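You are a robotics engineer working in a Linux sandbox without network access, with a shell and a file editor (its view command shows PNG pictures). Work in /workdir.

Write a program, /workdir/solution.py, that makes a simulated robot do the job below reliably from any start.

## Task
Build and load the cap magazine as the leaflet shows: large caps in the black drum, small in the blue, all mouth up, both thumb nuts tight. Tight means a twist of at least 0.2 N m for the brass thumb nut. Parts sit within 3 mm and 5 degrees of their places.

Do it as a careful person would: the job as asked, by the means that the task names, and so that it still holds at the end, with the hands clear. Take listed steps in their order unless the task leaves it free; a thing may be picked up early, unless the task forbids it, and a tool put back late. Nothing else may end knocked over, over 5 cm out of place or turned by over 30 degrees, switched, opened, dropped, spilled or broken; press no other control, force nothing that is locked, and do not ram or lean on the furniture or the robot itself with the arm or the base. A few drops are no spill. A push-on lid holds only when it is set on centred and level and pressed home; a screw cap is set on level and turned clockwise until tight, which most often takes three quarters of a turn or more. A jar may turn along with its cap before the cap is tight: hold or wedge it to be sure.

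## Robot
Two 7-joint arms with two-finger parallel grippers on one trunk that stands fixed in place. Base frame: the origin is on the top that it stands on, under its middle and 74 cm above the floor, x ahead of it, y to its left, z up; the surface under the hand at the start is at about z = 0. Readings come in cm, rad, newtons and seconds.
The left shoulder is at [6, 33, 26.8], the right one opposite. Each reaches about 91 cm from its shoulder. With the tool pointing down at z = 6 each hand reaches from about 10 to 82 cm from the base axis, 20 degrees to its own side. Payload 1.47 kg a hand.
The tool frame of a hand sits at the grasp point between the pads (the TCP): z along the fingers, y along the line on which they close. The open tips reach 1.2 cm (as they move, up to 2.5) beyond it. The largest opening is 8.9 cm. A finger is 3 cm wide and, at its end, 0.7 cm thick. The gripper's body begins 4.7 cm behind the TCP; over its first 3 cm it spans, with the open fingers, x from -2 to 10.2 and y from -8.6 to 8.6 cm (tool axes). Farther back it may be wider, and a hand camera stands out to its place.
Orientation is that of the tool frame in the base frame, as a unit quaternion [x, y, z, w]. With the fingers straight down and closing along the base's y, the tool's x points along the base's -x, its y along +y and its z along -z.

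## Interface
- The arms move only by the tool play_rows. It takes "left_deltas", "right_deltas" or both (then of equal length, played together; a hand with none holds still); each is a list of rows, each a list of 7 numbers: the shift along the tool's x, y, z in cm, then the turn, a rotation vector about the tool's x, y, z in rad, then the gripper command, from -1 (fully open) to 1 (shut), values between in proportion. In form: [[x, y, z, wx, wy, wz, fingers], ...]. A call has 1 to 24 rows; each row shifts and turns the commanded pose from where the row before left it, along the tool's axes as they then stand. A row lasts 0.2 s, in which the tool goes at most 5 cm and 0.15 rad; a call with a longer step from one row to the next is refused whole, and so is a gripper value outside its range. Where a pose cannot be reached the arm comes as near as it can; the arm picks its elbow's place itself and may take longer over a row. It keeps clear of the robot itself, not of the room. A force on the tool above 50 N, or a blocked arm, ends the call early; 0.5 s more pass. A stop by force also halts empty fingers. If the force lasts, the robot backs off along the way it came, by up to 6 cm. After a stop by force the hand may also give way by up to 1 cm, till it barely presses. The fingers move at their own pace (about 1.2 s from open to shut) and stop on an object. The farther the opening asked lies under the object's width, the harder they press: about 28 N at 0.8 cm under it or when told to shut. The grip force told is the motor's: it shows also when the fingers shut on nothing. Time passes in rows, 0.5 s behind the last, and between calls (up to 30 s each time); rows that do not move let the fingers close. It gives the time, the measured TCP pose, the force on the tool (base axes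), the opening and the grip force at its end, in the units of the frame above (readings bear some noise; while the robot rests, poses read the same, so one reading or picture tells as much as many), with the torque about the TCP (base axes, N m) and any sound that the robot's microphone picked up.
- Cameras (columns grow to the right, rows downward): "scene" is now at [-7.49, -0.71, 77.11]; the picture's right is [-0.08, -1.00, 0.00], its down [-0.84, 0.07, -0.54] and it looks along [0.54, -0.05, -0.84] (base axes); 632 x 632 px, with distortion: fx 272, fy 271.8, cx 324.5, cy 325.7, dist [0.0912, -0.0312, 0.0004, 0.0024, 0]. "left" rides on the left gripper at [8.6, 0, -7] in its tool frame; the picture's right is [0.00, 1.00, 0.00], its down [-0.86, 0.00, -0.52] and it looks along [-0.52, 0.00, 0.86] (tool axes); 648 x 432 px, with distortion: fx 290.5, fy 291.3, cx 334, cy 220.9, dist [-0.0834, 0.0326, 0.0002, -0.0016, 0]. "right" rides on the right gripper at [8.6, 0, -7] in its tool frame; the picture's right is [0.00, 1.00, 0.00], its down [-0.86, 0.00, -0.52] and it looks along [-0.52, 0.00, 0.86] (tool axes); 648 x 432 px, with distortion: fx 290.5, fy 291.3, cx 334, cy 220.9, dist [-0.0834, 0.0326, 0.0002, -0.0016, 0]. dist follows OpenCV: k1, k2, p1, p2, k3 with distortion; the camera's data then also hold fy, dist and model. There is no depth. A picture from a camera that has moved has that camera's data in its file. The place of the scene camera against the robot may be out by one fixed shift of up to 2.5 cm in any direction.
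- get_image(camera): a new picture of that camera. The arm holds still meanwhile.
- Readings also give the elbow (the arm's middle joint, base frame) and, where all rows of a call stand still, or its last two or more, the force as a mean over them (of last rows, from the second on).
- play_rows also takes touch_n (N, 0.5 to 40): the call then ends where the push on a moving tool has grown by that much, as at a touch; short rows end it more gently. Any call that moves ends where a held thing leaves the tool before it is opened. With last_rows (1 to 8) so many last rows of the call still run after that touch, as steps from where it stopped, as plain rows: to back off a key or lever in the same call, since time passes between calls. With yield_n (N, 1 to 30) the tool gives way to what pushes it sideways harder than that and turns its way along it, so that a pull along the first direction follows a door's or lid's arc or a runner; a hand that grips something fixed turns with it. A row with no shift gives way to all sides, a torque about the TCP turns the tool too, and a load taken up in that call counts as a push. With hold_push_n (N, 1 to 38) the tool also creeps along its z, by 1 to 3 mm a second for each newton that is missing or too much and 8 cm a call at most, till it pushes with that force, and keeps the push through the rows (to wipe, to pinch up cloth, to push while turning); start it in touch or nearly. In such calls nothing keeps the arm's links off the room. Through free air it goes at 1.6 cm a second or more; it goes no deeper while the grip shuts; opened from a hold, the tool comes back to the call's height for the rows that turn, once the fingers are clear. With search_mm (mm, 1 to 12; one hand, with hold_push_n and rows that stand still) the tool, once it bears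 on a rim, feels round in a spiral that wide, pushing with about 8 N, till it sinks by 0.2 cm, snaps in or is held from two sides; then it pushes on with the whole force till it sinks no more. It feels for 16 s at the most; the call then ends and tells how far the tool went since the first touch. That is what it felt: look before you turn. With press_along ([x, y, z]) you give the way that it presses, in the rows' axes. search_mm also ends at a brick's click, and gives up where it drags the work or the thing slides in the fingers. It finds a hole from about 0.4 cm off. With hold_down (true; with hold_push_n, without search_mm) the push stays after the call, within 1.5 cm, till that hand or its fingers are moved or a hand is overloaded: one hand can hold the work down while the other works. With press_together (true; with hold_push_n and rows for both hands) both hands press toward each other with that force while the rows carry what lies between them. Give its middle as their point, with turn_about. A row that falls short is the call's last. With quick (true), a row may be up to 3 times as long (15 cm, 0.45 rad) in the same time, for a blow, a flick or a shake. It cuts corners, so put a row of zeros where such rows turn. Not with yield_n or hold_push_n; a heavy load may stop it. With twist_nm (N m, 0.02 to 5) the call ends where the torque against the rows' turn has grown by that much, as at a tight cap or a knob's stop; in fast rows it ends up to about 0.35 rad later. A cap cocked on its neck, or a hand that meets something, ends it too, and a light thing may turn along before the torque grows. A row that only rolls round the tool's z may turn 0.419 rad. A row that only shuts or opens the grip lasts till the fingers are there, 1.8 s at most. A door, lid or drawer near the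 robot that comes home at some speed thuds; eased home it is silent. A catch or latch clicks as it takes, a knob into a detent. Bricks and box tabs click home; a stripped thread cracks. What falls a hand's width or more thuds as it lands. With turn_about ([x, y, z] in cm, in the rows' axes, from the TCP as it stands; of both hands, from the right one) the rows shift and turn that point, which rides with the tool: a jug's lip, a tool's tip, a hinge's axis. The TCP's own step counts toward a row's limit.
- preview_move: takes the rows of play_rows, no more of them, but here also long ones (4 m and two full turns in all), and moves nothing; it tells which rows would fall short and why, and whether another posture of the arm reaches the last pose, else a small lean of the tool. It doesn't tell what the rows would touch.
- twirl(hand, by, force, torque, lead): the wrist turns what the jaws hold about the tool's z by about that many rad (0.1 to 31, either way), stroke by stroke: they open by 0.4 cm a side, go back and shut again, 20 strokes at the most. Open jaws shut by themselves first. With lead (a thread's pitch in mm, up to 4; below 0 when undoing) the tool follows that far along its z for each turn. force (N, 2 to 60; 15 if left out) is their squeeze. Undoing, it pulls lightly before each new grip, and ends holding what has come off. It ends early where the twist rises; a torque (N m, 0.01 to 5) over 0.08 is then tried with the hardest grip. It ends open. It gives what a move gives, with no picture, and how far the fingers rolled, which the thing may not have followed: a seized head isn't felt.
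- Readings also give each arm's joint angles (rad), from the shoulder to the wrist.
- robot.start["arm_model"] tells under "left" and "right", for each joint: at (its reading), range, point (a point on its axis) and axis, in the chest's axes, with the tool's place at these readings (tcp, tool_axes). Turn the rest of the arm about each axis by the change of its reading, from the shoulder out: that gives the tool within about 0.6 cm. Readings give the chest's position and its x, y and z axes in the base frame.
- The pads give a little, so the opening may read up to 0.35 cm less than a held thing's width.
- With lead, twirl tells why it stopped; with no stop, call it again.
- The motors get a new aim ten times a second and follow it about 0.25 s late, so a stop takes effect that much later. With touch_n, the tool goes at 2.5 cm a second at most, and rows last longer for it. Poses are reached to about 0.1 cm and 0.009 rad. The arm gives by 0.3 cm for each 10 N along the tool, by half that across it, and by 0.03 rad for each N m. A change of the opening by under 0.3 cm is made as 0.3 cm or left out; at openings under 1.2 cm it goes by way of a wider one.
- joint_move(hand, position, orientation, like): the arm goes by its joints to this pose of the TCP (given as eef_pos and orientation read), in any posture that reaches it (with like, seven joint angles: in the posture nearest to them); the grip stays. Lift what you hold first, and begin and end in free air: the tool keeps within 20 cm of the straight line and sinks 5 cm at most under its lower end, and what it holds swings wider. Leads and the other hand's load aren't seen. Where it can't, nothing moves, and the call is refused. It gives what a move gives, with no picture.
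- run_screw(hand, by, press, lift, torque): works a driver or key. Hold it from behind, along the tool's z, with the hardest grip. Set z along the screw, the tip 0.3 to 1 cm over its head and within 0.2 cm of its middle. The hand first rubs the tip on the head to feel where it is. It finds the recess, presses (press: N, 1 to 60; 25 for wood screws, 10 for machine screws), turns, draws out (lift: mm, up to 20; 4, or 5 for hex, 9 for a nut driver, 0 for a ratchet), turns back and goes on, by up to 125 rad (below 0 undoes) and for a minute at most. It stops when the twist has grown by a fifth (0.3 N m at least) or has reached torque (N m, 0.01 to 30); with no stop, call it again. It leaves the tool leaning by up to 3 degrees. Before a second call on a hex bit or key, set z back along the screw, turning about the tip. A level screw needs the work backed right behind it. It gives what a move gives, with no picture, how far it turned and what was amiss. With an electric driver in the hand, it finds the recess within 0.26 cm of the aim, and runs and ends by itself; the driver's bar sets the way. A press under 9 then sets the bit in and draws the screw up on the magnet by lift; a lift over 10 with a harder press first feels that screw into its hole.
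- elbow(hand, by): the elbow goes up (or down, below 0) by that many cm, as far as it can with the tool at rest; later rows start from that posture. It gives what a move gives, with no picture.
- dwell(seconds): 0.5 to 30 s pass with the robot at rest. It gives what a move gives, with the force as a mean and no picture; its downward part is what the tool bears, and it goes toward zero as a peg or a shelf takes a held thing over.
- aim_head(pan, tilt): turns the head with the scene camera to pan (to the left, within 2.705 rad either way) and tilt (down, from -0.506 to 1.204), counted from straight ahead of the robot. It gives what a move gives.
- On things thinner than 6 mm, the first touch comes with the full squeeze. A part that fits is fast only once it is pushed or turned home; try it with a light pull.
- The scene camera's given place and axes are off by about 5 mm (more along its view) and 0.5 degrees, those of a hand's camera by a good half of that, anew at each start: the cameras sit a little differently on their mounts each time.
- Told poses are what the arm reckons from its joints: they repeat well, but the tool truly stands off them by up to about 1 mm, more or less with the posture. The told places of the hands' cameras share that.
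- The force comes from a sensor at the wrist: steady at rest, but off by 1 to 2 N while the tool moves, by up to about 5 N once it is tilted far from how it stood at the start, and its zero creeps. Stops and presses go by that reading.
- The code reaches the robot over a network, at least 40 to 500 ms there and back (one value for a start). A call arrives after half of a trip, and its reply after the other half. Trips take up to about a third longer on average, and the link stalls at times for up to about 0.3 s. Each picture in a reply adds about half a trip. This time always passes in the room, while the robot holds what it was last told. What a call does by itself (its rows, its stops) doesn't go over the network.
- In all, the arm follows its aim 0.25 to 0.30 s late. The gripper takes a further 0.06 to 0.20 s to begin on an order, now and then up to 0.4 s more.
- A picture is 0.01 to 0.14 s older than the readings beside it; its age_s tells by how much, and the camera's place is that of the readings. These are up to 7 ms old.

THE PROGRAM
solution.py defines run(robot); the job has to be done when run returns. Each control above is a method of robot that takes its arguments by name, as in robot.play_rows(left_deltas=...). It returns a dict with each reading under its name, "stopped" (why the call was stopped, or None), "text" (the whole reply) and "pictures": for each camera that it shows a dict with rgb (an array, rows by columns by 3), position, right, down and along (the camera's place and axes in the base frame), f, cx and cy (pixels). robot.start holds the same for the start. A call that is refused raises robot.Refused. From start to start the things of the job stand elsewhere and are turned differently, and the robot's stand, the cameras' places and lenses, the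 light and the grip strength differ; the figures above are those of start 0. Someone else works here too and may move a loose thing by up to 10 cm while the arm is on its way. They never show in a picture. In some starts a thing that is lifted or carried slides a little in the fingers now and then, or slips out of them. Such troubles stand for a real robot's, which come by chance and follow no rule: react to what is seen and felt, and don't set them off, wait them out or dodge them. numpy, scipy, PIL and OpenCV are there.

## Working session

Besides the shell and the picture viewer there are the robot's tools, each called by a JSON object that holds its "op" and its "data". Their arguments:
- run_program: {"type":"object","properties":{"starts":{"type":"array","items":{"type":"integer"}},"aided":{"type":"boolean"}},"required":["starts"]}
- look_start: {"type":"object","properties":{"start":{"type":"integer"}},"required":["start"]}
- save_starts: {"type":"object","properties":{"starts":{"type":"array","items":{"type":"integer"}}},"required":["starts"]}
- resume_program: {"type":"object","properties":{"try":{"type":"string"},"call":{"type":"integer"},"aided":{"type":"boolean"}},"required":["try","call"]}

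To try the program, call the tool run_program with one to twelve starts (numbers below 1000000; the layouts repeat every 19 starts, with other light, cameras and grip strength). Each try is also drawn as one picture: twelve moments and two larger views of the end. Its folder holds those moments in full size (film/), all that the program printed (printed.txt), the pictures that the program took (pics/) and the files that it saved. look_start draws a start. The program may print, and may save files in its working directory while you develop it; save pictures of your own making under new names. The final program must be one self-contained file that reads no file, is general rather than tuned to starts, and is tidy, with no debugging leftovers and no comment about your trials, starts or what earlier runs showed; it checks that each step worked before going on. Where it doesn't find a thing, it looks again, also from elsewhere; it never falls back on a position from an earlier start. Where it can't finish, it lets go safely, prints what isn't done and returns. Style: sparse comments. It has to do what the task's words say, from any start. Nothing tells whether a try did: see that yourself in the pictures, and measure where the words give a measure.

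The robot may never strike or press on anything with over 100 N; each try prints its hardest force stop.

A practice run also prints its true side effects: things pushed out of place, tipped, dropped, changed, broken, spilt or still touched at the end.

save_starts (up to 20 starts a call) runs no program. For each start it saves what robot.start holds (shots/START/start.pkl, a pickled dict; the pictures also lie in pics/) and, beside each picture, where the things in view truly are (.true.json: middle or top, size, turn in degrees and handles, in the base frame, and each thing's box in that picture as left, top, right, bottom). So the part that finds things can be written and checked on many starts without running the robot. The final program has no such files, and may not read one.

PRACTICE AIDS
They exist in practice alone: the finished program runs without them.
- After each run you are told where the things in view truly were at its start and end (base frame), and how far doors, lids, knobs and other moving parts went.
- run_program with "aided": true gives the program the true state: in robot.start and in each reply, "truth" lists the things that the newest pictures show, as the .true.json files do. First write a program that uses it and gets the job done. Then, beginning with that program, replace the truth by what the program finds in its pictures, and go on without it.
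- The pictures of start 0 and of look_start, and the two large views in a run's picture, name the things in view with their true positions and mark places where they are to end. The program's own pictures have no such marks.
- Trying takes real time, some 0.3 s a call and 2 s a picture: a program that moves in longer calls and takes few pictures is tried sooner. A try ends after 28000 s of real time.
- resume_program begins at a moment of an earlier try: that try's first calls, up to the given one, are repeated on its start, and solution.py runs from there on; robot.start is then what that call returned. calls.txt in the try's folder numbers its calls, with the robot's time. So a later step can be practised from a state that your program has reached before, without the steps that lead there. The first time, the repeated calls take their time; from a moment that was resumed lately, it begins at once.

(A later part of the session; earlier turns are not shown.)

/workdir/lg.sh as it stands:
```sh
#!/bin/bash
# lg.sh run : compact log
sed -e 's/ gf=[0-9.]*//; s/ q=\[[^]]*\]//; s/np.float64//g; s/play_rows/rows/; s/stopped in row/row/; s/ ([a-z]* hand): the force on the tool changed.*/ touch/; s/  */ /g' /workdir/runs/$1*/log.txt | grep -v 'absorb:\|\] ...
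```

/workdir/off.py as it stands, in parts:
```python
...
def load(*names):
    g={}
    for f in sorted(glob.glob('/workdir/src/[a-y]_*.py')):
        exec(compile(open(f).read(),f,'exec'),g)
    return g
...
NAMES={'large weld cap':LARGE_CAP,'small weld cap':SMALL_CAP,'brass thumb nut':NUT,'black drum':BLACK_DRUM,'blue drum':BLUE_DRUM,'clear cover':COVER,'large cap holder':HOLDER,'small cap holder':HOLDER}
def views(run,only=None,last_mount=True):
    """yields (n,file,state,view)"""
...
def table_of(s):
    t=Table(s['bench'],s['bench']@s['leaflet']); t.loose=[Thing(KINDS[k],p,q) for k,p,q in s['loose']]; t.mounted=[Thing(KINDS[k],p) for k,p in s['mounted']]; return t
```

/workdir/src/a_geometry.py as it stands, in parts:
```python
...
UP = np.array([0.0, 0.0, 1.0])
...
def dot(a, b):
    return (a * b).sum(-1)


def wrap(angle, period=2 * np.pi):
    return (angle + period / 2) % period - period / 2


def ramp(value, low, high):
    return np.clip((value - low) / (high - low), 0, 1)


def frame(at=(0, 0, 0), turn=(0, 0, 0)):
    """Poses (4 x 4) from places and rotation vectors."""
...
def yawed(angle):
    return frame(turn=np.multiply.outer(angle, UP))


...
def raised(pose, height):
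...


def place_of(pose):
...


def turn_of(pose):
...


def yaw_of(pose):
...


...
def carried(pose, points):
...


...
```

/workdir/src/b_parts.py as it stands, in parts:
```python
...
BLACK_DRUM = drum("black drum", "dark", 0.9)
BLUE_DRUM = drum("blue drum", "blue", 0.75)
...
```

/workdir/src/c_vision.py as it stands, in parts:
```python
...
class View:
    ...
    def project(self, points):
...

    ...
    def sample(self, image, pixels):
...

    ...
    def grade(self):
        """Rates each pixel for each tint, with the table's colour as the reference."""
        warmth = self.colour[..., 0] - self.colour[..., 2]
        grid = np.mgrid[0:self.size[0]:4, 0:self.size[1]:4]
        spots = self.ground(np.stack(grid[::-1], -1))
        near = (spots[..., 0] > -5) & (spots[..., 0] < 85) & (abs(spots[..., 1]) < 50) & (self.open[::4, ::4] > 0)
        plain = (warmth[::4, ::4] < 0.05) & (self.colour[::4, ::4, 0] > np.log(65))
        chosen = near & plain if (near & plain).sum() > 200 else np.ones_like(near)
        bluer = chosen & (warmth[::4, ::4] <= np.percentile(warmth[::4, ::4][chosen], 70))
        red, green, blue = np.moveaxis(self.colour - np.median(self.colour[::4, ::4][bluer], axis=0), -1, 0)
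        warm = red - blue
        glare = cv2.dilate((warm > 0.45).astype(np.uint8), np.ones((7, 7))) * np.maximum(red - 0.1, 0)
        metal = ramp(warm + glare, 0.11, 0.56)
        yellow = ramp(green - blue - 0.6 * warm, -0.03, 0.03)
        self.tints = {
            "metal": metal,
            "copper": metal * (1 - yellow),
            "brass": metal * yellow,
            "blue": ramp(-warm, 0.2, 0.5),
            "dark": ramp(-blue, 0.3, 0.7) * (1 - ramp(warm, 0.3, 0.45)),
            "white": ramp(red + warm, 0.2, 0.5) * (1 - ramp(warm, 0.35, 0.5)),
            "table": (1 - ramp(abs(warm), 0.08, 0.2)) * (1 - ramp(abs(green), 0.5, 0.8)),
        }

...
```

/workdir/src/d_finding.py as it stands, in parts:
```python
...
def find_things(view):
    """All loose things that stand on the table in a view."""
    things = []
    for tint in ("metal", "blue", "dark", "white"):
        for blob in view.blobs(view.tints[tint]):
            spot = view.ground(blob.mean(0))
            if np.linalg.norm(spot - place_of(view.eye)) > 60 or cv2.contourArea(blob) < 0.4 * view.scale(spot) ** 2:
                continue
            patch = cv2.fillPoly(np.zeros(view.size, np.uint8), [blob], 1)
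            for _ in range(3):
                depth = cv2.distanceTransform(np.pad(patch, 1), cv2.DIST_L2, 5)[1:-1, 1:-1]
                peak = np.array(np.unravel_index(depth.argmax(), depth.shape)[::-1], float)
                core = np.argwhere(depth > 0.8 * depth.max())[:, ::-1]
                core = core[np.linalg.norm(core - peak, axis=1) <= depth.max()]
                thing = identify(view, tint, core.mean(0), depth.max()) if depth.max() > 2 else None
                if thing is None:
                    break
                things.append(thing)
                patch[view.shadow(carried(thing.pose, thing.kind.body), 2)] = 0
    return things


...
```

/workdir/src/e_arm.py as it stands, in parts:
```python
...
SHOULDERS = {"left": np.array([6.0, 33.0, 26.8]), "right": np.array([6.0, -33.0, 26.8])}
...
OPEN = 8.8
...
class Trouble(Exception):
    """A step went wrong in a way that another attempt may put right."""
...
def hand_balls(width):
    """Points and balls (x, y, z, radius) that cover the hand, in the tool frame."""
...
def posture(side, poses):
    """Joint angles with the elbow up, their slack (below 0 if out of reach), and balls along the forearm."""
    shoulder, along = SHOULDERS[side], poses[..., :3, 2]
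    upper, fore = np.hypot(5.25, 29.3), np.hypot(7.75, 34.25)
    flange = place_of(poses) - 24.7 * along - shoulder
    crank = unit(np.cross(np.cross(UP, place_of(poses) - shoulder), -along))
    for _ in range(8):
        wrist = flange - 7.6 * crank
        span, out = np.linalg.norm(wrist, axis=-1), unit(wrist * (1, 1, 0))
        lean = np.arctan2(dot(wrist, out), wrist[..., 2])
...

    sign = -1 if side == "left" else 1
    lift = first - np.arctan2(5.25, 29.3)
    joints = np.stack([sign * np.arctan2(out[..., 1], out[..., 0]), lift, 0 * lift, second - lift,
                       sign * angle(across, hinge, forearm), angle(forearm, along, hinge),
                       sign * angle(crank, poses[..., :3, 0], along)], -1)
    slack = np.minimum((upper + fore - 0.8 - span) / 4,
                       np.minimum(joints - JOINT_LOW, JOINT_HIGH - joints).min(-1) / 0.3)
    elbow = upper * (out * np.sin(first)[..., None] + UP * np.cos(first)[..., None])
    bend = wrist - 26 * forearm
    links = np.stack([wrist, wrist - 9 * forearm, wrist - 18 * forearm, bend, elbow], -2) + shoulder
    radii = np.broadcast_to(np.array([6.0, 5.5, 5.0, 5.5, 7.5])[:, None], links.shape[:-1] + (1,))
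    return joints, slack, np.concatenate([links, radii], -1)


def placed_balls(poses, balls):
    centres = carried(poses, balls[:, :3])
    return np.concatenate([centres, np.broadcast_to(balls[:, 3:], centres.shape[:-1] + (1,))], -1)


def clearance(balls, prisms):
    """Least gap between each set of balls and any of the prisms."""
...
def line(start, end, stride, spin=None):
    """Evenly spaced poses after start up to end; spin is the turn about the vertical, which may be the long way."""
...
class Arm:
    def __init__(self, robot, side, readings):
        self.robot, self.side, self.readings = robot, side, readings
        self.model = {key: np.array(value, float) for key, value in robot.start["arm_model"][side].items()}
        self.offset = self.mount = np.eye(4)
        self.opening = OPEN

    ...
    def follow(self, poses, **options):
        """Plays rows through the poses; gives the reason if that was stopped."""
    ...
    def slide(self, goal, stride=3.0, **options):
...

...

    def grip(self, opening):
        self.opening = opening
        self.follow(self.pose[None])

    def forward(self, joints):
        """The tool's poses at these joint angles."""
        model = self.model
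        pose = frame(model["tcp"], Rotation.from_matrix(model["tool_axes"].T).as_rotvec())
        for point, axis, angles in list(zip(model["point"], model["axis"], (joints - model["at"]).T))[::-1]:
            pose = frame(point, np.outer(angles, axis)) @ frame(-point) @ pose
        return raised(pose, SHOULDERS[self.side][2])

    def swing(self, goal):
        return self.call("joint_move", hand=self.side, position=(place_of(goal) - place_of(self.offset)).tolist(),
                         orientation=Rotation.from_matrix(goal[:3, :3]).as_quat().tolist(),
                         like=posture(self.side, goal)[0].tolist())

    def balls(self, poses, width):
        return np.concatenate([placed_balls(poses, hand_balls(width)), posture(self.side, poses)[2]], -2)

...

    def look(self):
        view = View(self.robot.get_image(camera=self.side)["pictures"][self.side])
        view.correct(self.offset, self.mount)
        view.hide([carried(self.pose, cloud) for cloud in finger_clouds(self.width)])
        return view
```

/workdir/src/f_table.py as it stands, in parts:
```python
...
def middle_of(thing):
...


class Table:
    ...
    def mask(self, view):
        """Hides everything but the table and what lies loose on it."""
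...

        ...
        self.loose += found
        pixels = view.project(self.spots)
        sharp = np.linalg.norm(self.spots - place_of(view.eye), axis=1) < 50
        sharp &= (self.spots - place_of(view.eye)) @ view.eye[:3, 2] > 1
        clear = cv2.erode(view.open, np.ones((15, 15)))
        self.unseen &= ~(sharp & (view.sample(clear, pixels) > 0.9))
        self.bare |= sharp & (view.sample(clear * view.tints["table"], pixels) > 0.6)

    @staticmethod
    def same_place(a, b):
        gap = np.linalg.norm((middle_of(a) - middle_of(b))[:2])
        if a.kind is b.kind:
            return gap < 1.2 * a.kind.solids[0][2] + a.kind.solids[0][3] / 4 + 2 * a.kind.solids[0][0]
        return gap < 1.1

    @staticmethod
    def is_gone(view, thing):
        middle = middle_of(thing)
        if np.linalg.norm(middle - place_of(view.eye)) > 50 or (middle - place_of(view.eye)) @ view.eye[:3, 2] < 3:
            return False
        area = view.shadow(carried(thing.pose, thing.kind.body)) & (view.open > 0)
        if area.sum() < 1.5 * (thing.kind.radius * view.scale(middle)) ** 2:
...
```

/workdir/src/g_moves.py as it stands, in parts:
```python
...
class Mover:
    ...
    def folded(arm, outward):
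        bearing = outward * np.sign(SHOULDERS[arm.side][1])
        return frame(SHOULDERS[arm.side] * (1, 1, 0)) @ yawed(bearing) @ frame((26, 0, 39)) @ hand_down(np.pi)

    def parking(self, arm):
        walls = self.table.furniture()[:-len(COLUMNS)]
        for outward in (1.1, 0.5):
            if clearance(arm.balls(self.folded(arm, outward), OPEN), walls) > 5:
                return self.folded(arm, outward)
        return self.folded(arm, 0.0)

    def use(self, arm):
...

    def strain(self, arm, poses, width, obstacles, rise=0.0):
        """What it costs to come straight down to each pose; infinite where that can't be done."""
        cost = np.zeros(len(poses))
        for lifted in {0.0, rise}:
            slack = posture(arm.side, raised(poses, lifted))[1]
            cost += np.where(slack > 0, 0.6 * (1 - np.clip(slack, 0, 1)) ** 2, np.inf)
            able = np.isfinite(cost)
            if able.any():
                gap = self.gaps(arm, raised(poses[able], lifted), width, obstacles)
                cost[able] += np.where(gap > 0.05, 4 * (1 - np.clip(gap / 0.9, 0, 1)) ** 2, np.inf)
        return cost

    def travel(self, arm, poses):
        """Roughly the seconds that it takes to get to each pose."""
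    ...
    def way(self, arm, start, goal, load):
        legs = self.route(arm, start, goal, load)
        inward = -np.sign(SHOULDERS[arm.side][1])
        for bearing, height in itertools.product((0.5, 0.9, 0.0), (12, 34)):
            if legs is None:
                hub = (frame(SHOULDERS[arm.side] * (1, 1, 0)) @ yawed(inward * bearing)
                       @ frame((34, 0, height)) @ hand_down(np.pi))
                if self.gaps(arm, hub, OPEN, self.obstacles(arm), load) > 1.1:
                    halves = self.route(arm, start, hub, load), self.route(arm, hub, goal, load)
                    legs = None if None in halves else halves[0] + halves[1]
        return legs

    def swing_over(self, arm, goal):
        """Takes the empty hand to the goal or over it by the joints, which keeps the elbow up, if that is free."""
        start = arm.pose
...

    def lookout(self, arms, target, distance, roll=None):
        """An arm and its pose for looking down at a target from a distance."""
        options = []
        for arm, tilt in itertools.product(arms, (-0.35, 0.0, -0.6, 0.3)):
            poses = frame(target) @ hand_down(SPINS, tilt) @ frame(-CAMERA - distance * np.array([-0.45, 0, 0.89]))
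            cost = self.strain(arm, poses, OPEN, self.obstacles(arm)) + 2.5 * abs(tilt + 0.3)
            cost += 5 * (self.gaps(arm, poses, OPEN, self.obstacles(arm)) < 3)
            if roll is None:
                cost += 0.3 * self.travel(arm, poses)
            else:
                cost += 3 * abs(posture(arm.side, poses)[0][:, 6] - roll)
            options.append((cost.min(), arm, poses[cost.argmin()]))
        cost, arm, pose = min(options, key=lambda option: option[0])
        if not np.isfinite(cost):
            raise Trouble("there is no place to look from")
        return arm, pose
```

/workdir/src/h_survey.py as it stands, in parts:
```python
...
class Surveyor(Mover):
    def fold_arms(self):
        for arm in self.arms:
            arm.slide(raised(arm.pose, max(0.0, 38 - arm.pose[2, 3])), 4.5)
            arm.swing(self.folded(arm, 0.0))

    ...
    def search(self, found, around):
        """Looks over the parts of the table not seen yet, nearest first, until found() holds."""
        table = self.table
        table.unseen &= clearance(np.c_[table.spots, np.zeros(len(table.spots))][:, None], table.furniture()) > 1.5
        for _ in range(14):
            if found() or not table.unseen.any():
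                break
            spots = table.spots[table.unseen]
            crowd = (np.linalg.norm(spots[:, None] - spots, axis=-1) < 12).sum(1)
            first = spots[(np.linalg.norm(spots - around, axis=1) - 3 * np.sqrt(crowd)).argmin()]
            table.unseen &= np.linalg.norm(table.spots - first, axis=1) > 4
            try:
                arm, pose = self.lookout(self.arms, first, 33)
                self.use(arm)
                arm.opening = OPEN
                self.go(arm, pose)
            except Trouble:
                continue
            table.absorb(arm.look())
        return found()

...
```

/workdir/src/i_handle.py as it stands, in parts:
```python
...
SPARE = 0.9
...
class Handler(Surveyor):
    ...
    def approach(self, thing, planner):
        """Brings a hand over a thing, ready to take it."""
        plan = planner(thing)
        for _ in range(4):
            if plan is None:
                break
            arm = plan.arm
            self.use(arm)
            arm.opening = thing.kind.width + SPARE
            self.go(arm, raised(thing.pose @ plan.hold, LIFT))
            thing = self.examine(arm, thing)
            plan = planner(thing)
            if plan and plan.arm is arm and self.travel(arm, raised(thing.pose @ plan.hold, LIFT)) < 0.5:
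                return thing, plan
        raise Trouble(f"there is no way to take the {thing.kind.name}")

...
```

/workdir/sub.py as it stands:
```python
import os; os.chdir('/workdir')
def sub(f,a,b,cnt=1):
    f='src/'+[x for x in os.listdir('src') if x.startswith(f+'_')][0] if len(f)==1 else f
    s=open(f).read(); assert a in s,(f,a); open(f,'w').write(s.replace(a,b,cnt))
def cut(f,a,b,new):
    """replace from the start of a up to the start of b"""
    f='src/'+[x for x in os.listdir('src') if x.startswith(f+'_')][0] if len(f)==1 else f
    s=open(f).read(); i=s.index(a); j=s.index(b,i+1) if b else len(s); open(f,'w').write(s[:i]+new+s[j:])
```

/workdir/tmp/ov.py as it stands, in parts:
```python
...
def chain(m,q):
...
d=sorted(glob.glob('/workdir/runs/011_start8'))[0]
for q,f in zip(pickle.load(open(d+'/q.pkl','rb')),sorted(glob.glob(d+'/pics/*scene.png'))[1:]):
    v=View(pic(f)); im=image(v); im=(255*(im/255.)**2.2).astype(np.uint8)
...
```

View /workdir/tmp/a.png

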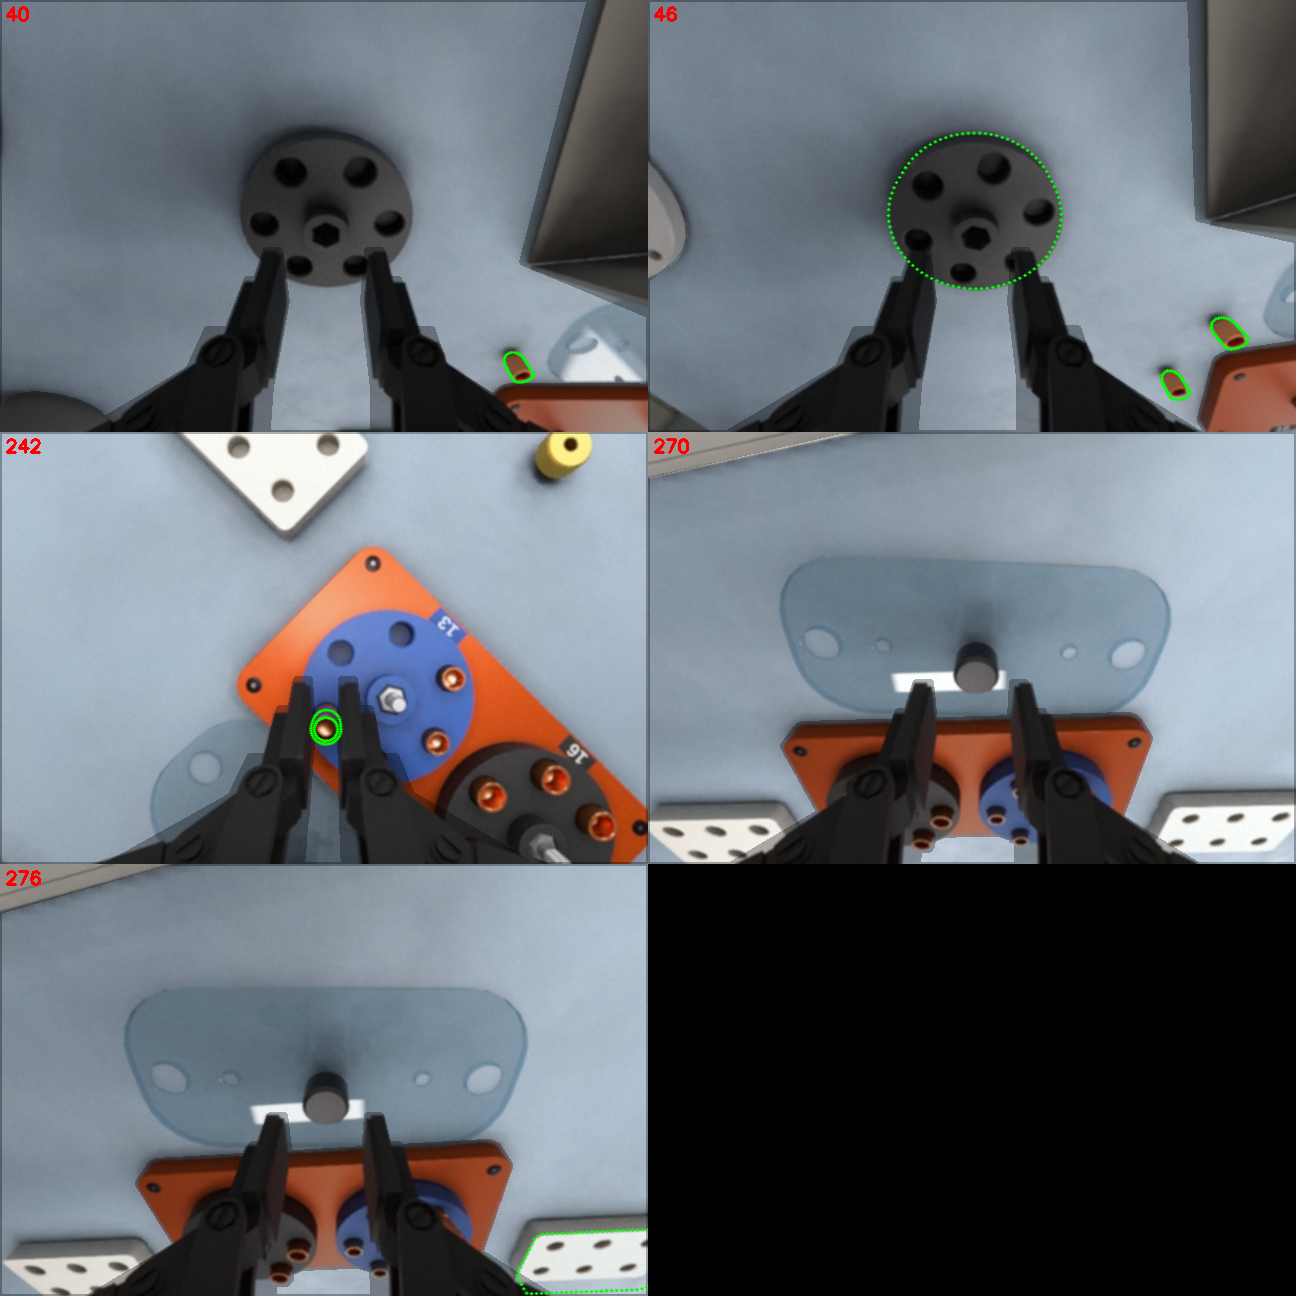

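```bash
cd /workdir && sed -i "s#pickle.load(open(d+'/q.pkl','rb'))#[posture('right',frame((6,-33,0))@yawed(-b)@frame((r,0,z))@hand_down(np.pi))[0] for b,r,z in ((0.,26,39),(1.3,30,39))]#" tmp/ov.py && python tmp/ov.py
```

```text
(no output)
```

View /workdir/tmp/a.png

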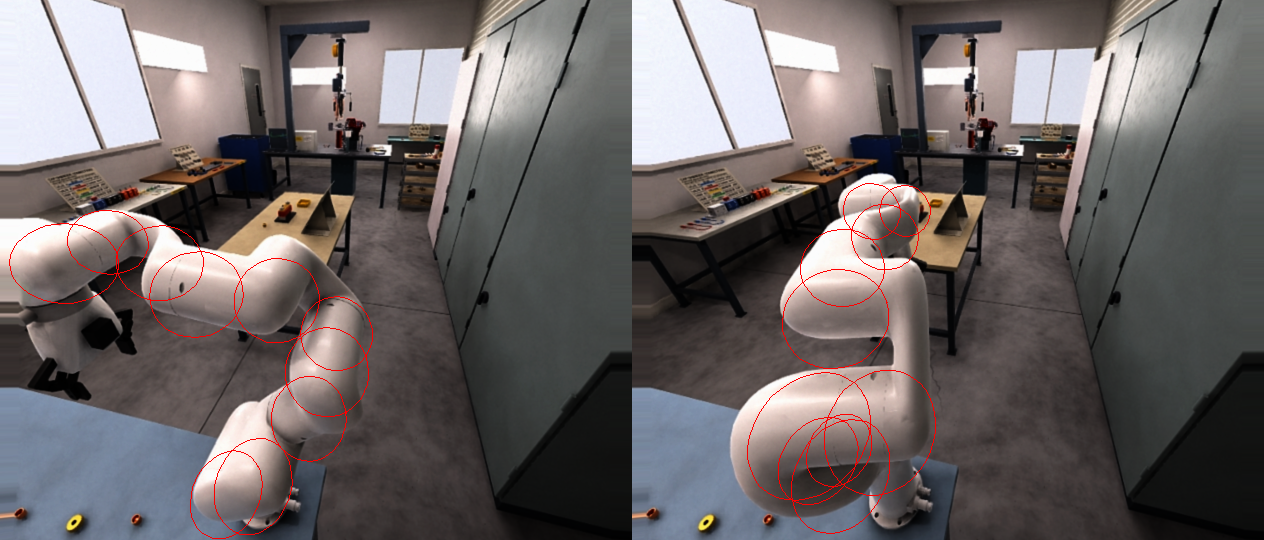

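```bash
cd /workdir
python - <<'EOF'
from sub import *
sub('e','''"""Joint angles with the elbow up, their slack (below 0 if out of reach), and balls along the forearm."""''','''"""Joint angles with the elbow up, and their slack (below 0 if out of reach)."""''')
cut('e','    elbow = upper * (out','def placed_balls','''    return joints, slack


''')
sub('e','''        self.offset = self.mount = np.eye(4)
''','''        self.tool = frame(self.model["tcp"], Rotation.from_matrix(self.model["tool_axes"].T).as_rotvec())
        self.offset = self.mount = np.eye(4)
''')
cut('e','    def forward(','    def swing(','')
cut('e','    def balls(','    def look(','''    def chain(self, joints):
        """For joint angles: a point on each joint's axis, the axes, and the tool's pose."""
        points, axes = self.model["point"], self.model["axis"]
        links = frame(points, (joints - self.model["at"])[..., None] * axes) @ frame(-points)
        moved = frame(SHOULDERS[self.side] * UP)
        for k in range(7):
            moved = links[..., k, :, :] = moved @ links[..., k, :, :]
        return carried(links, points[:, None])[..., 0, :], dot(links[..., :3, :3], axes[:, None]), moved @ self.tool

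    def track(self, joints, poses):
        """The joint angles that rows through these poses bring about, or None if the arm can't follow."""
        path = []
        for pose in poses:
            for _ in range(2):
                points, axes, tool = self.chain(joints)
                error = np.r_[(place_of(pose) - place_of(tool)) / 100, turn_of(pose @ np.linalg.inv(tool))]
                lever = np.c_[np.cross(axes, place_of(tool) - points) / 100, axes]
                joints = joints + lever @ np.linalg.solve(lever.T @ lever + 1e-5 * np.eye(6), error)
            if abs(error).max() > 0.004 or (abs(joints - self.model["range"].T) < 0.08).any():
                return None
            path.append(joints)
        return np.array(path)

    def balls(self, joints, width, load=()):
        """Balls that cover the arm, its hand and the points of a load."""
        points, axes, tool = self.chain(joints)
        shoulder, _, upper, elbow, wrist = np.moveaxis(points, -2, 0)[:5]
        outer, back, aside = np.moveaxis(axes, -2, 0)[3:6] * np.sign(SHOULDERS[self.side][1])
        links = [(upper, 5.5), (elbow, 5.5), (elbow + 6.3 * outer, 5.3), (wrist + 27 * back, 6),
                 (wrist + 27 * back + 6 * outer, 5.3), (wrist + 18 * back, 5), (wrist + 9 * back + 4 * aside, 5.3),
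                 (wrist + 6 * aside, 5), (wrist, 5.8)]
        links = np.stack([np.insert(centre, 3, radius, axis=-1) for centre, radius in links], -2)
        hand = np.vstack([hand_balls(width), np.insert(np.reshape(load, (-1, 3)), 3, 0, axis=1)])
        return np.concatenate([placed_balls(tool, hand), links], -2)

    def prisms(self, pose):
        """The arm in a pose, as an obstacle to the other one."""
        balls = self.balls(posture(self.side, pose)[0], OPEN)
        return np.array([(x, y, 0, 0, 0, r + 2, z - r - 1, z + r + 1) for x, y, z, r in balls if r > 1.5])

''')
sub('e','shoulder, _, upper, elbow, wrist = np.moveaxis(points, -2, 0)[:5]','upper, elbow, wrist = np.moveaxis(points, -2, 0)[2:5]')
sub('e','''    def grip(self, opening):''','''    def open(self, opening):
        if abs(opening - self.width) > 0.3:
            self.grip(opening)
        self.opening = opening

    def grip(self, opening):''')
sub('g','frame((26, 0, 39))','frame((31, 0, 39))')
sub('g','clearance(arm.balls(self.folded(arm, outward), OPEN), walls) > 5','self.gaps(arm, posture(arm.side, self.folded(arm, outward))[0], OPEN, walls) > 4')
cut('g','    @staticmethod\n    def gaps','    def strain','''    @staticmethod
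    def gaps(arm, joints, width, obstacles, load=()):
        balls = arm.balls(joints, width, load)
        return np.minimum(clearance(balls, obstacles), (balls[..., 2] - balls[..., 3]).min(-1) + 0.5)

''')
sub('g','''            slack = posture(arm.side, raised(poses, lifted))[1]
''','''            joints, slack = posture(arm.side, raised(poses, lifted))
''')
sub('g','self.gaps(arm, raised(poses[able], lifted), width, obstacles)','self.gaps(arm, joints[able], width, obstacles)')
cut('g','    @staticmethod\n    def crossings','    def lookout','''    def ways(self, arm, start, goal, by_rows):
        """Lists of legs (end, spin) to try, the better ones first; a leg without a spin is a swing by the joints."""
        def level(pose, height):
            return raised(pose, max(0.0, height - pose[2, 3]))

        top = max(start[2, 3], goal[2, 3])
        heights = [0, *(top + np.array([0, 1.5, 3, 6, 10])), *[h for h in (24, 32, 39) if h > top + 12]]
        short = wrap(yaw_of(goal) - yaw_of(start))
        manners = [(short, short - 2 * np.pi * np.sign(short)), (None,)]
        for spins in manners if by_rows else manners[::-1]:
            for height, spin in itertools.product(heights, spins):
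                yield [(level(start, height), 0.0), (level(goal, height), spin), (goal, 0.0)]
        for bearing, height, first, last in itertools.product((0.0, -0.5), (39, 22), (0, 14, 30), (0, 14, 30)):
            hub = raised(self.folded(arm, bearing), height - 39)
            yield [(level(start, first), 0.0), (hub, None), (level(goal, last), None), (goal, 0.0)]

    def way(self, arm, goal, load):
        """The legs (start, end, spin) of a way that is as clear as a margin asks, or else as its ends are."""
        obstacles, width = self.obstacles(arm), max(arm.width, arm.opening)
        ends = self.gaps(arm, np.array([arm.joints, posture(arm.side, goal)[0]]), width, obstacles, load).min()
        for way in self.ways(arm, arm.pose, goal, len(load) > 0 or self.travel(arm, goal) < 0.7):
            legs, start, joints = [], arm.pose, arm.joints
            for end, spin in way:
                if np.allclose(start, end, atol=0.01):
                    continue
                path = arm.arc(joints, end) if spin is None else arm.track(joints, line(start, end, 1.2, spin))
                margin = min(1.8 if spin is None else 1.1, ends - 0.15)
                if path is None or self.gaps(arm, path, width, obstacles, load).min() < margin:
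                    break
                legs.append((start, end, spin))
                start, joints = end, path[-1]
            else:
                yield legs

    def go(self, arm, goal, load=()):
        """Moves the tool, and the points of a load given in its frame, to a pose."""
        self.use(arm)
        for _ in range(3):
            legs = next(self.way(arm, goal, load), None)
            if legs is None:
                raise Trouble("there is no free way")
            for swings, run in itertools.groupby(legs, key=lambda leg: leg[2] is None):
                if swings:
                    stopped = any(arm.swing(end) for _, end, _ in run)
                else:
                    stopped = arm.follow(np.concatenate([line(a, b, 3.5 if len(load) else 4.5, s) for a, b, s in run]))
                if stopped:
                    raise Trouble("the arm was stopped on its way")
            if np.linalg.norm(place_of(arm.pose) - place_of(goal)) < 0.8:
                return
        raise Trouble("the arm fell short")

''')
sub('g','''            else:
                yield legs
''','''            else:
                return legs
        raise Trouble("there is no free way")
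''')
cut('g','        for _ in range(3):\n            legs = next','    def lookout','''        for swings, legs in itertools.groupby(self.way(arm, goal, load), key=lambda leg: leg[2] is None):
            if swings:
                stopped = any(arm.swing(end) for _, end, _ in legs)
            else:
                stopped = arm.follow(np.concatenate([line(a, b, 3.5 if len(load) else 4.5, s) for a, b, s in legs]))
            if stopped:
                raise Trouble("the arm was stopped on its way")
        if np.linalg.norm(place_of(arm.pose) - place_of(goal)) > 1.0:
            raise Trouble("the arm fell short")

''')
sub('e','''    def balls(self''','''    def arc(self, joints, goal):
        """The joint angles along a swing to a pose, or None if that would stray too far to be allowed."""
        end, slack = posture(self.side, goal)
        path = np.linspace(joints, end, int(abs(end - joints).max() / 0.04) + 12)
        places = place_of(self.chain(path)[2])
        sag = places[[0, -1], 2].min() - places[:, 2].min()
        bulge = np.linalg.norm(places - np.linspace(places[0], places[-1], len(path)), axis=1).max()
        return path if slack > 0 and sag < 3.5 and bulge < 17 else None

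    def balls(self''')
sub('g','''            cost += 5 * (self.gaps(arm, poses, OPEN, self.obstacles(arm)) < 3)
''','''            joints = posture(arm.side, poses)[0]
            cost += 5 * (self.gaps(arm, joints, OPEN, self.obstacles(arm)) < 2.5)
''')
sub('g','abs(posture(arm.side, poses)[0][:, 6] - roll)','abs(joints[:, 6] - roll)')
sub('h','''            arm.slide(raised(arm.pose, max(0.0, 38 - arm.pose[2, 3])), 4.5)
''','')
sub('h','''                arm.opening = OPEN
''','''                arm.open(OPEN)
''')
sub('i','''            arm.opening = thing.kind.width + SPARE
''','''            arm.open(thing.kind.width + SPARE)
''')
sub('c','''            "dark": ramp(-blue, 0.3, 0.7) * (1 - ramp(warm, 0.3, 0.45)),''','''            "dark": ramp(-blue, 0.3, 0.7) * ramp(warm, 0.04, 0.16) * (1 - ramp(warm, 0.3, 0.45)),''')
EOF
cat > tmp/reg.py <<'EOF'
# detection regression over all logged views with truth
import sys; sys.path.insert(0,'/workdir')
from off import *
tot=miss=false=0
for run in sys.argv[1:]:
  for n,f,s,v in views(run):
    if s.get('load') or not s['truth']: continue
    tb=table_of(s); tb.bench=pickle.load(open(glob.glob(f'/workdir/runs/{run}*')[0]+'/states.pkl','rb')).popitem()[1]['bench']; tb.mask(v); v.grade(); found=find_things(v)
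    for t in s['truth']:
        k=NAMES.get(t['name'])
        if k is None: continue
        c=np.array(t['centre']); T=frame(c-(0,0,k.height/2))@yawed(np.radians(t['yaw']-90))
        if c[2]>k.height/2+0.3 or np.linalg.norm(c-place_of(v.eye))>42: continue
        vis=v.sample(v.open,v.project(carried(T,k.body))).mean()
        if vis<(0.97 if k not in (BLACK_DRUM,BLUE_DRUM) else 0.75): continue
        tot+=1
        g=[x for x in found if np.linalg.norm(middle_of(x)[:2]-c[:2])<1.0]
        if not g or g[0].kind is not k or np.linalg.norm(middle_of(g[0])[:2]-c[:2])>0.3:
            miss+=1; print(run,n,t['name'],c,'dist %.0f'%np.linalg.norm(c-place_of(v.eye)),[(x.kind.name,middle_of(x),round(x.quality,2)) for x in g])
print(tot,miss)
EOF
python tmp/reg.py 008_start12 008_start8 009_start5 010_start8
```

```text
008_start12 9 black drum [18.6  2.7  1.3] dist 40 [('black drum', array([18.32,  2.38,  1.3 ]), np.float64(0.25))]
008_start12 9 small weld cap [19.3 -9.6  0.8] dist 33 [('small cap', array([19.01, -9.95,  0.8 ]), np.float64(0.55))]
008_start12 9 small weld cap [17.9 -5.9  0.8] dist 36 [('small cap', array([17.54, -6.22,  0.8 ]), np.float64(0.52))]
008_start12 9 small weld cap [ 21.5 -16.    0.8] dist 30 [('small cap', array([ 21.22, -16.33,   0.8 ]), np.float64(0.56))]
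008_start12 9 small weld cap [ 17.9 -13.5   0.8] dist 33 [('small cap', array([ 17.64, -13.83,   0.8 ]), np.float64(0.47))]
008_start12 9 clear cover [42.9 -0.5  1.6] dist 30 []
008_start12 9 brass thumb nut [12.6 -7.7  0.9] dist 39 [('thumb nut', array([12.25, -8.06,  0.9 ]), np.float64(0.49))]
008_start12 11 small weld cap [19.3 -9.6  0.8] dist 30 [('small cap', array([19.65, -9.66,  0.8 ]), np.float64(0.49))]
008_start12 11 small weld cap [ 21.5 -16.    0.8] dist 33 [('small cap', array([ 21.9 , -16.09,   0.8 ]), np.float64(0.36))]
008_start12 11 small weld cap [ 17.9 -13.5   0.8] dist 33 [('small cap', array([ 18.22, -13.6 ,   0.8 ]), np.float64(0.44))]
008_start12 11 small weld cap [ 45.5 -25.2   0.8] dist 38 [('small cap', array([ 46.12, -25.07,   0.8 ]), np.float64(0.39))]
008_start12 11 clear cover [42.9 -0.5  1.6] dist 18 []
008_start12 14 black drum [18.6  2.7  1.3] dist 22 [('black drum', array([18.08,  2.98,  1.3 ]), 0.51)]
008_start12 14 large weld cap [41.4 14.   1. ] dist 36 [('large cap', array([41.11, 14.57,  1.  ]), np.float64(0.51))]
008_start12 14 clear cover [42.9 -0.5  1.6] dist 30 []
008_start12 16 black drum [18.6  2.7  1.3] dist 32 []
008_start12 16 small weld cap [19.3 -9.6  0.8] dist 32 [('large cap', array([19.59, -9.9 ,  1.  ]), np.float64(0.41))]
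008_start12 16 small weld cap [17.9 -5.9  0.8] dist 33 [('large cap', array([18.27, -6.15,  1.  ]), np.float64(0.36))]
008_start12 16 small weld cap [ 17.9 -13.5   0.8] dist 35 [('large cap', array([ 18.2 , -13.77,   1.  ]), np.float64(0.39))]
008_start12 16 brass thumb nut [12.6 -7.7  0.9] dist 38 []
008_start12 19 black drum [18.6  2.7  1.3] dist 36 [('black drum', array([19.49,  2.63,  1.3 ]), np.float64(0.21))]
008_start12 19 blue drum [ 36.3 -22.    1.3] dist 42 [('blue drum', array([ 36.41, -21.58,   1.3 ]), np.float64(0.29))]
008_start12 19 small weld cap [19.3 -9.6  0.8] dist 41 [('small cap', array([20.01, -9.42,  0.8 ]), np.float64(0.47))]
008_start12 19 small weld cap [17.9 -5.9  0.8] dist 40 [('small cap', array([18.56, -5.81,  0.8 ]), np.float64(0.47))]
008_start12 19 clear cover [42.9 -0.5  1.6] dist 25 []
008_start12 21 large weld cap [33.9 20.4  1. ] dist 40 []
008_start12 21 small weld cap [19.3 -9.6  0.8] dist 22 [('small cap', array([19.67, -9.85,  0.8 ]), 0.79)]
008_start12 21 small weld cap [17.9 -5.9  0.8] dist 24 [('small cap', array([18.26, -6.29,  0.8 ]), 0.78)]
008_start12 21 small weld cap [ 21.5 -16.    0.8] dist 19 [('small cap', array([ 21.81, -15.99,   0.8 ]), 0.66)]
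008_start12 21 small weld cap [ 17.9 -13.5   0.8] dist 22 [('small cap', array([ 18.33, -13.59,   0.8 ]), 0.56)]
008_start12 21 clear cover [42.9 -0.5  1.6] dist 23 []
008_start12 21 brass thumb nut [12.6 -7.7  0.9] dist 27 [('thumb nut', array([13.22, -8.05,  0.9 ]), 0.74)]
008_start12 24 large weld cap [41.4 14.   1. ] dist 31 [('large cap', array([40.87, 13.75,  1.  ]), np.float64(0.78))]
008_start12 24 small weld cap [19.3 -9.6  0.8] dist 22 [('small cap', array([19.49, -9.32,  0.8 ]), 0.82)]
008_start12 24 small weld cap [ 21.5 -16.    0.8] dist 26 [('small cap', array([ 21.65, -15.5 ,   0.8 ]), np.float64(0.84))]
008_start12 24 small weld cap [ 17.9 -13.5   0.8] dist 24 [('small cap', array([ 18.15, -13.06,   0.8 ]), 0.83)]
008_start12 24 small weld cap [ 45.5 -25.2   0.8] dist 41 []
008_start12 26 black drum [18.6  2.7  1.3] dist 33 []
008_start12 26 small weld cap [19.3 -9.6  0.8] dist 33 [('small cap', array([20.03, -9.68,  0.8 ]), np.float64(0.46))]
008_start12 26 small weld cap [17.9 -5.9  0.8] dist 33 [('small cap', array([18.48, -6.14,  0.8 ]), np.float64(0.5))]
008_start12 26 small weld cap [ 17.9 -13.5   0.8] dist 35 [('small cap', array([ 18.7 , -13.41,   0.8 ]), np.float64(0.45))]
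008_start12 26 brass thumb nut [12.6 -7.7  0.9] dist 38 [('thumb nut', array([13.39, -7.89,  0.9 ]), np.float64(0.37))]
008_start12 28 black drum [18.6  2.7  1.3] dist 22 []
008_start12 28 small weld cap [19.3 -9.6  0.8] dist 31 [('small cap', array([19.7 , -9.18,  0.8 ]), np.float64(0.64))]
008_start12 28 small weld cap [17.9 -5.9  0.8] dist 28 [('small cap', array([18.27, -5.58,  0.8 ]), np.float64(0.72))]
008_start12 28 small weld cap [ 21.5 -16.    0.8] dist 36 [('small cap', array([ 21.85, -15.39,   0.8 ]), np.float64(0.52))]
008_start12 28 small weld cap [ 17.9 -13.5   0.8] dist 34 [('small cap', array([ 18.35, -12.92,   0.8 ]), np.float64(0.55))]
008_start12 28 clear cover [42.9 -0.5  1.6] dist 29 []
008_start12 28 brass thumb nut [12.6 -7.7  0.9] dist 31 [('thumb nut', array([13.19, -7.32,  0.9 ]), np.float64(0.68))]
008_start12 31 black drum [18.6  2.7  1.3] dist 30 []
008_start12 31 large weld cap [ 6.7 10.6  1. ] dist 41 []
008_start12 31 small weld cap [17.9 -5.9  0.8] dist 25 [('small cap', array([18.01, -6.27,  0.8 ]), np.float64(0.83))]
008_start12 31 brass thumb nut [12.6 -7.7  0.9] dist 26 [('thumb nut', array([12.95, -8.06,  0.9 ]), 0.8)]
008_start8 9 clear cover [59.  12.3  1.6] dist 34 []
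008_start8 11 large weld cap [ 58.1 -17.4   1. ] dist 35 []
008_start8 11 small weld cap [ 76.6 -20.3   0.8] dist 40 [('small cap', array([ 76.77, -20.9 ,   0.8 ]), np.float64(0.33))]
008_start8 11 small weld cap [ 60.9 -13.6   0.8] dist 31 [('small cap', array([ 60.83, -14.18,   0.8 ]), np.float64(0.38))]
008_start8 16 clear cover [59.  12.3  1.6] dist 25 []
008_start8 18 clear cover [59.  12.3  1.6] dist 33 []
008_start8 21 large weld cap [ 44.6 -10.7   1. ] dist 41 [('large cap', array([44.83, -9.74,  1.  ]), np.float64(0.43))]
008_start8 21 large weld cap [44.6 11.2  1. ] dist 37 [('large cap', array([44.81, 11.71,  1.  ]), np.float64(0.51))]
008_start8 21 large weld cap [ 52.9 -12.6   1. ] dist 38 [('large cap', array([ 52.89, -11.67,   1.  ]), np.float64(0.48))]
008_start8 21 large weld cap [41.2  5.2  1. ] dist 40 [('large cap', array([41.41,  5.84,  1.  ]), np.float64(0.34))]
008_start8 21 small weld cap [ 76.6 -20.3   0.8] dist 39 [('small cap', array([ 76.21, -19.5 ,   0.8 ]), np.float64(0.51))]
008_start8 21 small weld cap [ 66.1 -11.9   0.8] dist 34 [('small cap', array([ 65.86, -11.19,   0.8 ]), np.float64(0.51))]
008_start8 21 small weld cap [ 71.3 -14.1   0.8] dist 35 [('small cap', array([ 70.93, -13.33,   0.8 ]), np.float64(0.51))]
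008_start8 21 small weld cap [ 73.8 -21.3   0.8] dist 40 [('small cap', array([ 73.35, -20.41,   0.8 ]), np.float64(0.47))]
008_start8 21 small weld cap [ 60.9 -13.6   0.8] dist 36 [('small cap', array([ 60.74, -12.86,   0.8 ]), np.float64(0.5))]
008_start8 21 clear cover [59.  12.3  1.6] dist 29 []
008_start8 21 brass thumb nut [ 66.1 -18.6   0.9] dist 38 [('thumb nut', array([ 65.79, -17.76,   0.9 ]), np.float64(0.49))]
008_start8 23 large weld cap [44.6 11.2  1. ] dist 33 []
008_start8 23 large weld cap [41.2  5.2  1. ] dist 31 [('large cap', array([42.15,  5.08,  1.  ]), np.float64(0.37))]
008_start8 23 clear cover [59.  12.3  1.6] dist 29 []
008_start8 26 large weld cap [ 52.9 -12.6   1. ] dist 28 [('large cap', array([ 52.51, -12.46,   1.  ]), np.float64(0.49))]
008_start8 26 small weld cap [ 66.1 -11.9   0.8] dist 34 [('small cap', array([ 65.53, -12.1 ,   0.8 ]), np.float64(0.37))]
008_start8 26 small weld cap [ 71.3 -14.1   0.8] dist 39 [('small cap', array([ 70.44, -14.04,   0.8 ]), np.float64(0.31))]
008_start8 26 small weld cap [ 60.9 -13.6   0.8] dist 32 [('small cap', array([ 60.31, -13.53,   0.8 ]), np.float64(0.43))]
008_start8 26 clear cover [59.  12.3  1.6] dist 22 []
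008_start8 28 large weld cap [ 58.1 -17.4   1. ] dist 29 [('large cap', array([ 58.25, -16.64,   1.  ]), np.float64(0.68))]
008_start8 28 large weld cap [ 52.9 -12.6   1. ] dist 29 [('large cap', array([ 53.2 , -11.83,   1.  ]), np.float64(0.65))]
008_start8 28 large weld cap [41.2  5.2  1. ] dist 34 [('large cap', array([41.85,  5.62,  1.  ]), np.float64(0.55))]
008_start8 28 small weld cap [ 66.1 -11.9   0.8] dist 24 [('small cap', array([ 66.14, -11.36,   0.8 ]), 0.72)]
008_start8 28 small weld cap [ 60.9 -13.6   0.8] dist 26 [('small cap', array([ 61.04, -12.99,   0.8 ]), np.float64(0.75))]
008_start8 28 clear cover [59.  12.3  1.6] dist 25 []
008_start8 30 large weld cap [ 44.6 -10.7   1. ] dist 37 [('large cap', array([ 44.43, -10.01,   1.  ]), np.float64(0.39))]
008_start8 30 large weld cap [ 58.1 -17.4   1. ] dist 38 [('large cap', array([ 57.6, -16.7,   1. ]), np.float64(0.39))]
008_start8 30 large weld cap [ 52.9 -12.6   1. ] dist 35 [('large cap', array([ 52.54, -11.95,   1.  ]), np.float64(0.47))]
008_start8 30 large weld cap [41.2  5.2  1. ] dist 32 [('large cap', array([41.09,  5.56,  1.  ]), np.float64(0.65))]
008_start8 30 small weld cap [ 66.1 -11.9   0.8] dist 34 [('small cap', array([ 65.55, -11.45,   0.8 ]), np.float64(0.47))]
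008_start8 30 small weld cap [ 60.9 -13.6   0.8] dist 35 [('small cap', array([ 60.44, -13.08,   0.8 ]), np.float64(0.45))]
008_start8 30 clear cover [59.  12.3  1.6] dist 23 []
008_start8 33 large weld cap [44.6 11.2  1. ] dist 32 [('large cap', array([45.23, 10.66,  1.  ]), np.float64(0.6))]
008_start8 33 large weld cap [ 52.9 -12.6   1. ] dist 18 [('large cap', array([ 53.21, -12.59,   1.  ]), 0.69)]
008_start8 33 large weld cap [41.2  5.2  1. ] dist 28 [('large cap', array([41.79,  4.84,  1.  ]), np.float64(0.72))]
008_start8 33 clear cover [59.  12.3  1.6] dist 34 []
009_start5 9 black drum [49.6 14.7  1.3] dist 38 []
009_start5 9 clear cover [50.5 -4.1  1.6] dist 33 []
009_start5 13 clear cover [50.5 -4.1  1.6] dist 27 []
009_start5 18 clear cover [50.5 -4.1  1.6] dist 32 []
009_start5 22 clear cover [50.5 -4.1  1.6] dist 27 []
009_start5 44 clear cover [50.5 -4.1  1.6] dist 28 []
009_start5 134 clear cover [50.5 -4.1  1.6] dist 15 []
010_start8 8 clear cover [59.  12.3  1.6] dist 27 []
010_start8 12 clear cover [59.  12.3  1.6] dist 32 []
010_start8 14 clear cover [59.  12.3  1.6] dist 27 []
010_start8 17 clear cover [59.  12.3  1.6] dist 30 []
010_start8 19 clear cover [59.  12.3  1.6] dist 24 []
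010_start8 21 clear cover [59.  12.3  1.6] dist 30 []
010_start8 31 clear cover [59.  12.3  1.6] dist 42 []
010_start8 34 black drum [28.9 23.7  1.3] dist 15 []
010_start8 40 black drum [28.7 25.4  1.3] dist 17 []
010_start8 46 black drum [28.7 25.4  1.3] dist 17 []
010_start8 46 large weld cap [41.2  5.2  1. ] dist 34 [('large cap', array([41.24,  4.86,  1.  ]), np.float64(0.37))]
010_start8 72 clear cover [59.  12.3  1.6] dist 23 []
010_start8 86 small weld cap [ 66.1 -11.9   0.8] dist 23 [('small cap', array([ 66.15, -12.2 ,   0.8 ]), 0.6)]
010_start8 86 clear cover [59.  12.3  1.6] dist 18 []
010_start8 101 clear cover [59.  12.3  1.6] dist 16 []
010_start8 116 clear cover [59.  12.3  1.6] dist 25 []
010_start8 118 clear cover [59.  12.3  1.6] dist 34 []
010_start8 129 clear cover [59.  12.3  1.6] dist 21 []
010_start8 129 large cap holder [35.5 -6.5  0.8] dist 28 [('cap holder', array([35.03, -6.6 ,  0.8 ]), np.float64(0.57))]
010_start8 144 large weld cap [ 31.7 -22.2   1. ] dist 35 [('large cap', array([ 31.3 , -22.37,   1.  ]), np.float64(0.44))]
010_start8 174 clear cover [59.  12.3  1.6] dist 21 []
010_start8 192 small weld cap [ 76.6 -20.3   0.8] dist 20 [('small cap', array([ 76.26, -19.88,   0.8 ]), 0.74)]
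010_start8 192 small weld cap [ 71.3 -14.1   0.8] dist 16 [('small cap', array([ 71.12, -13.85,   0.8 ]), 0.65)]
010_start8 250 clear cover [59.  12.3  1.6] dist 33 []
010_start8 270 clear cover [59.  12.3  1.6] dist 16 []
010_start8 274 clear cover [59.  12.3  1.6] dist 32 []
010_start8 276 clear cover [59.  12.3  1.6] dist 16 []
010_start8 280 clear cover [59.  12.3  1.6] dist 32 []
010_start8 282 clear cover [59.  12.3  1.6] dist 16 []
417 131
```

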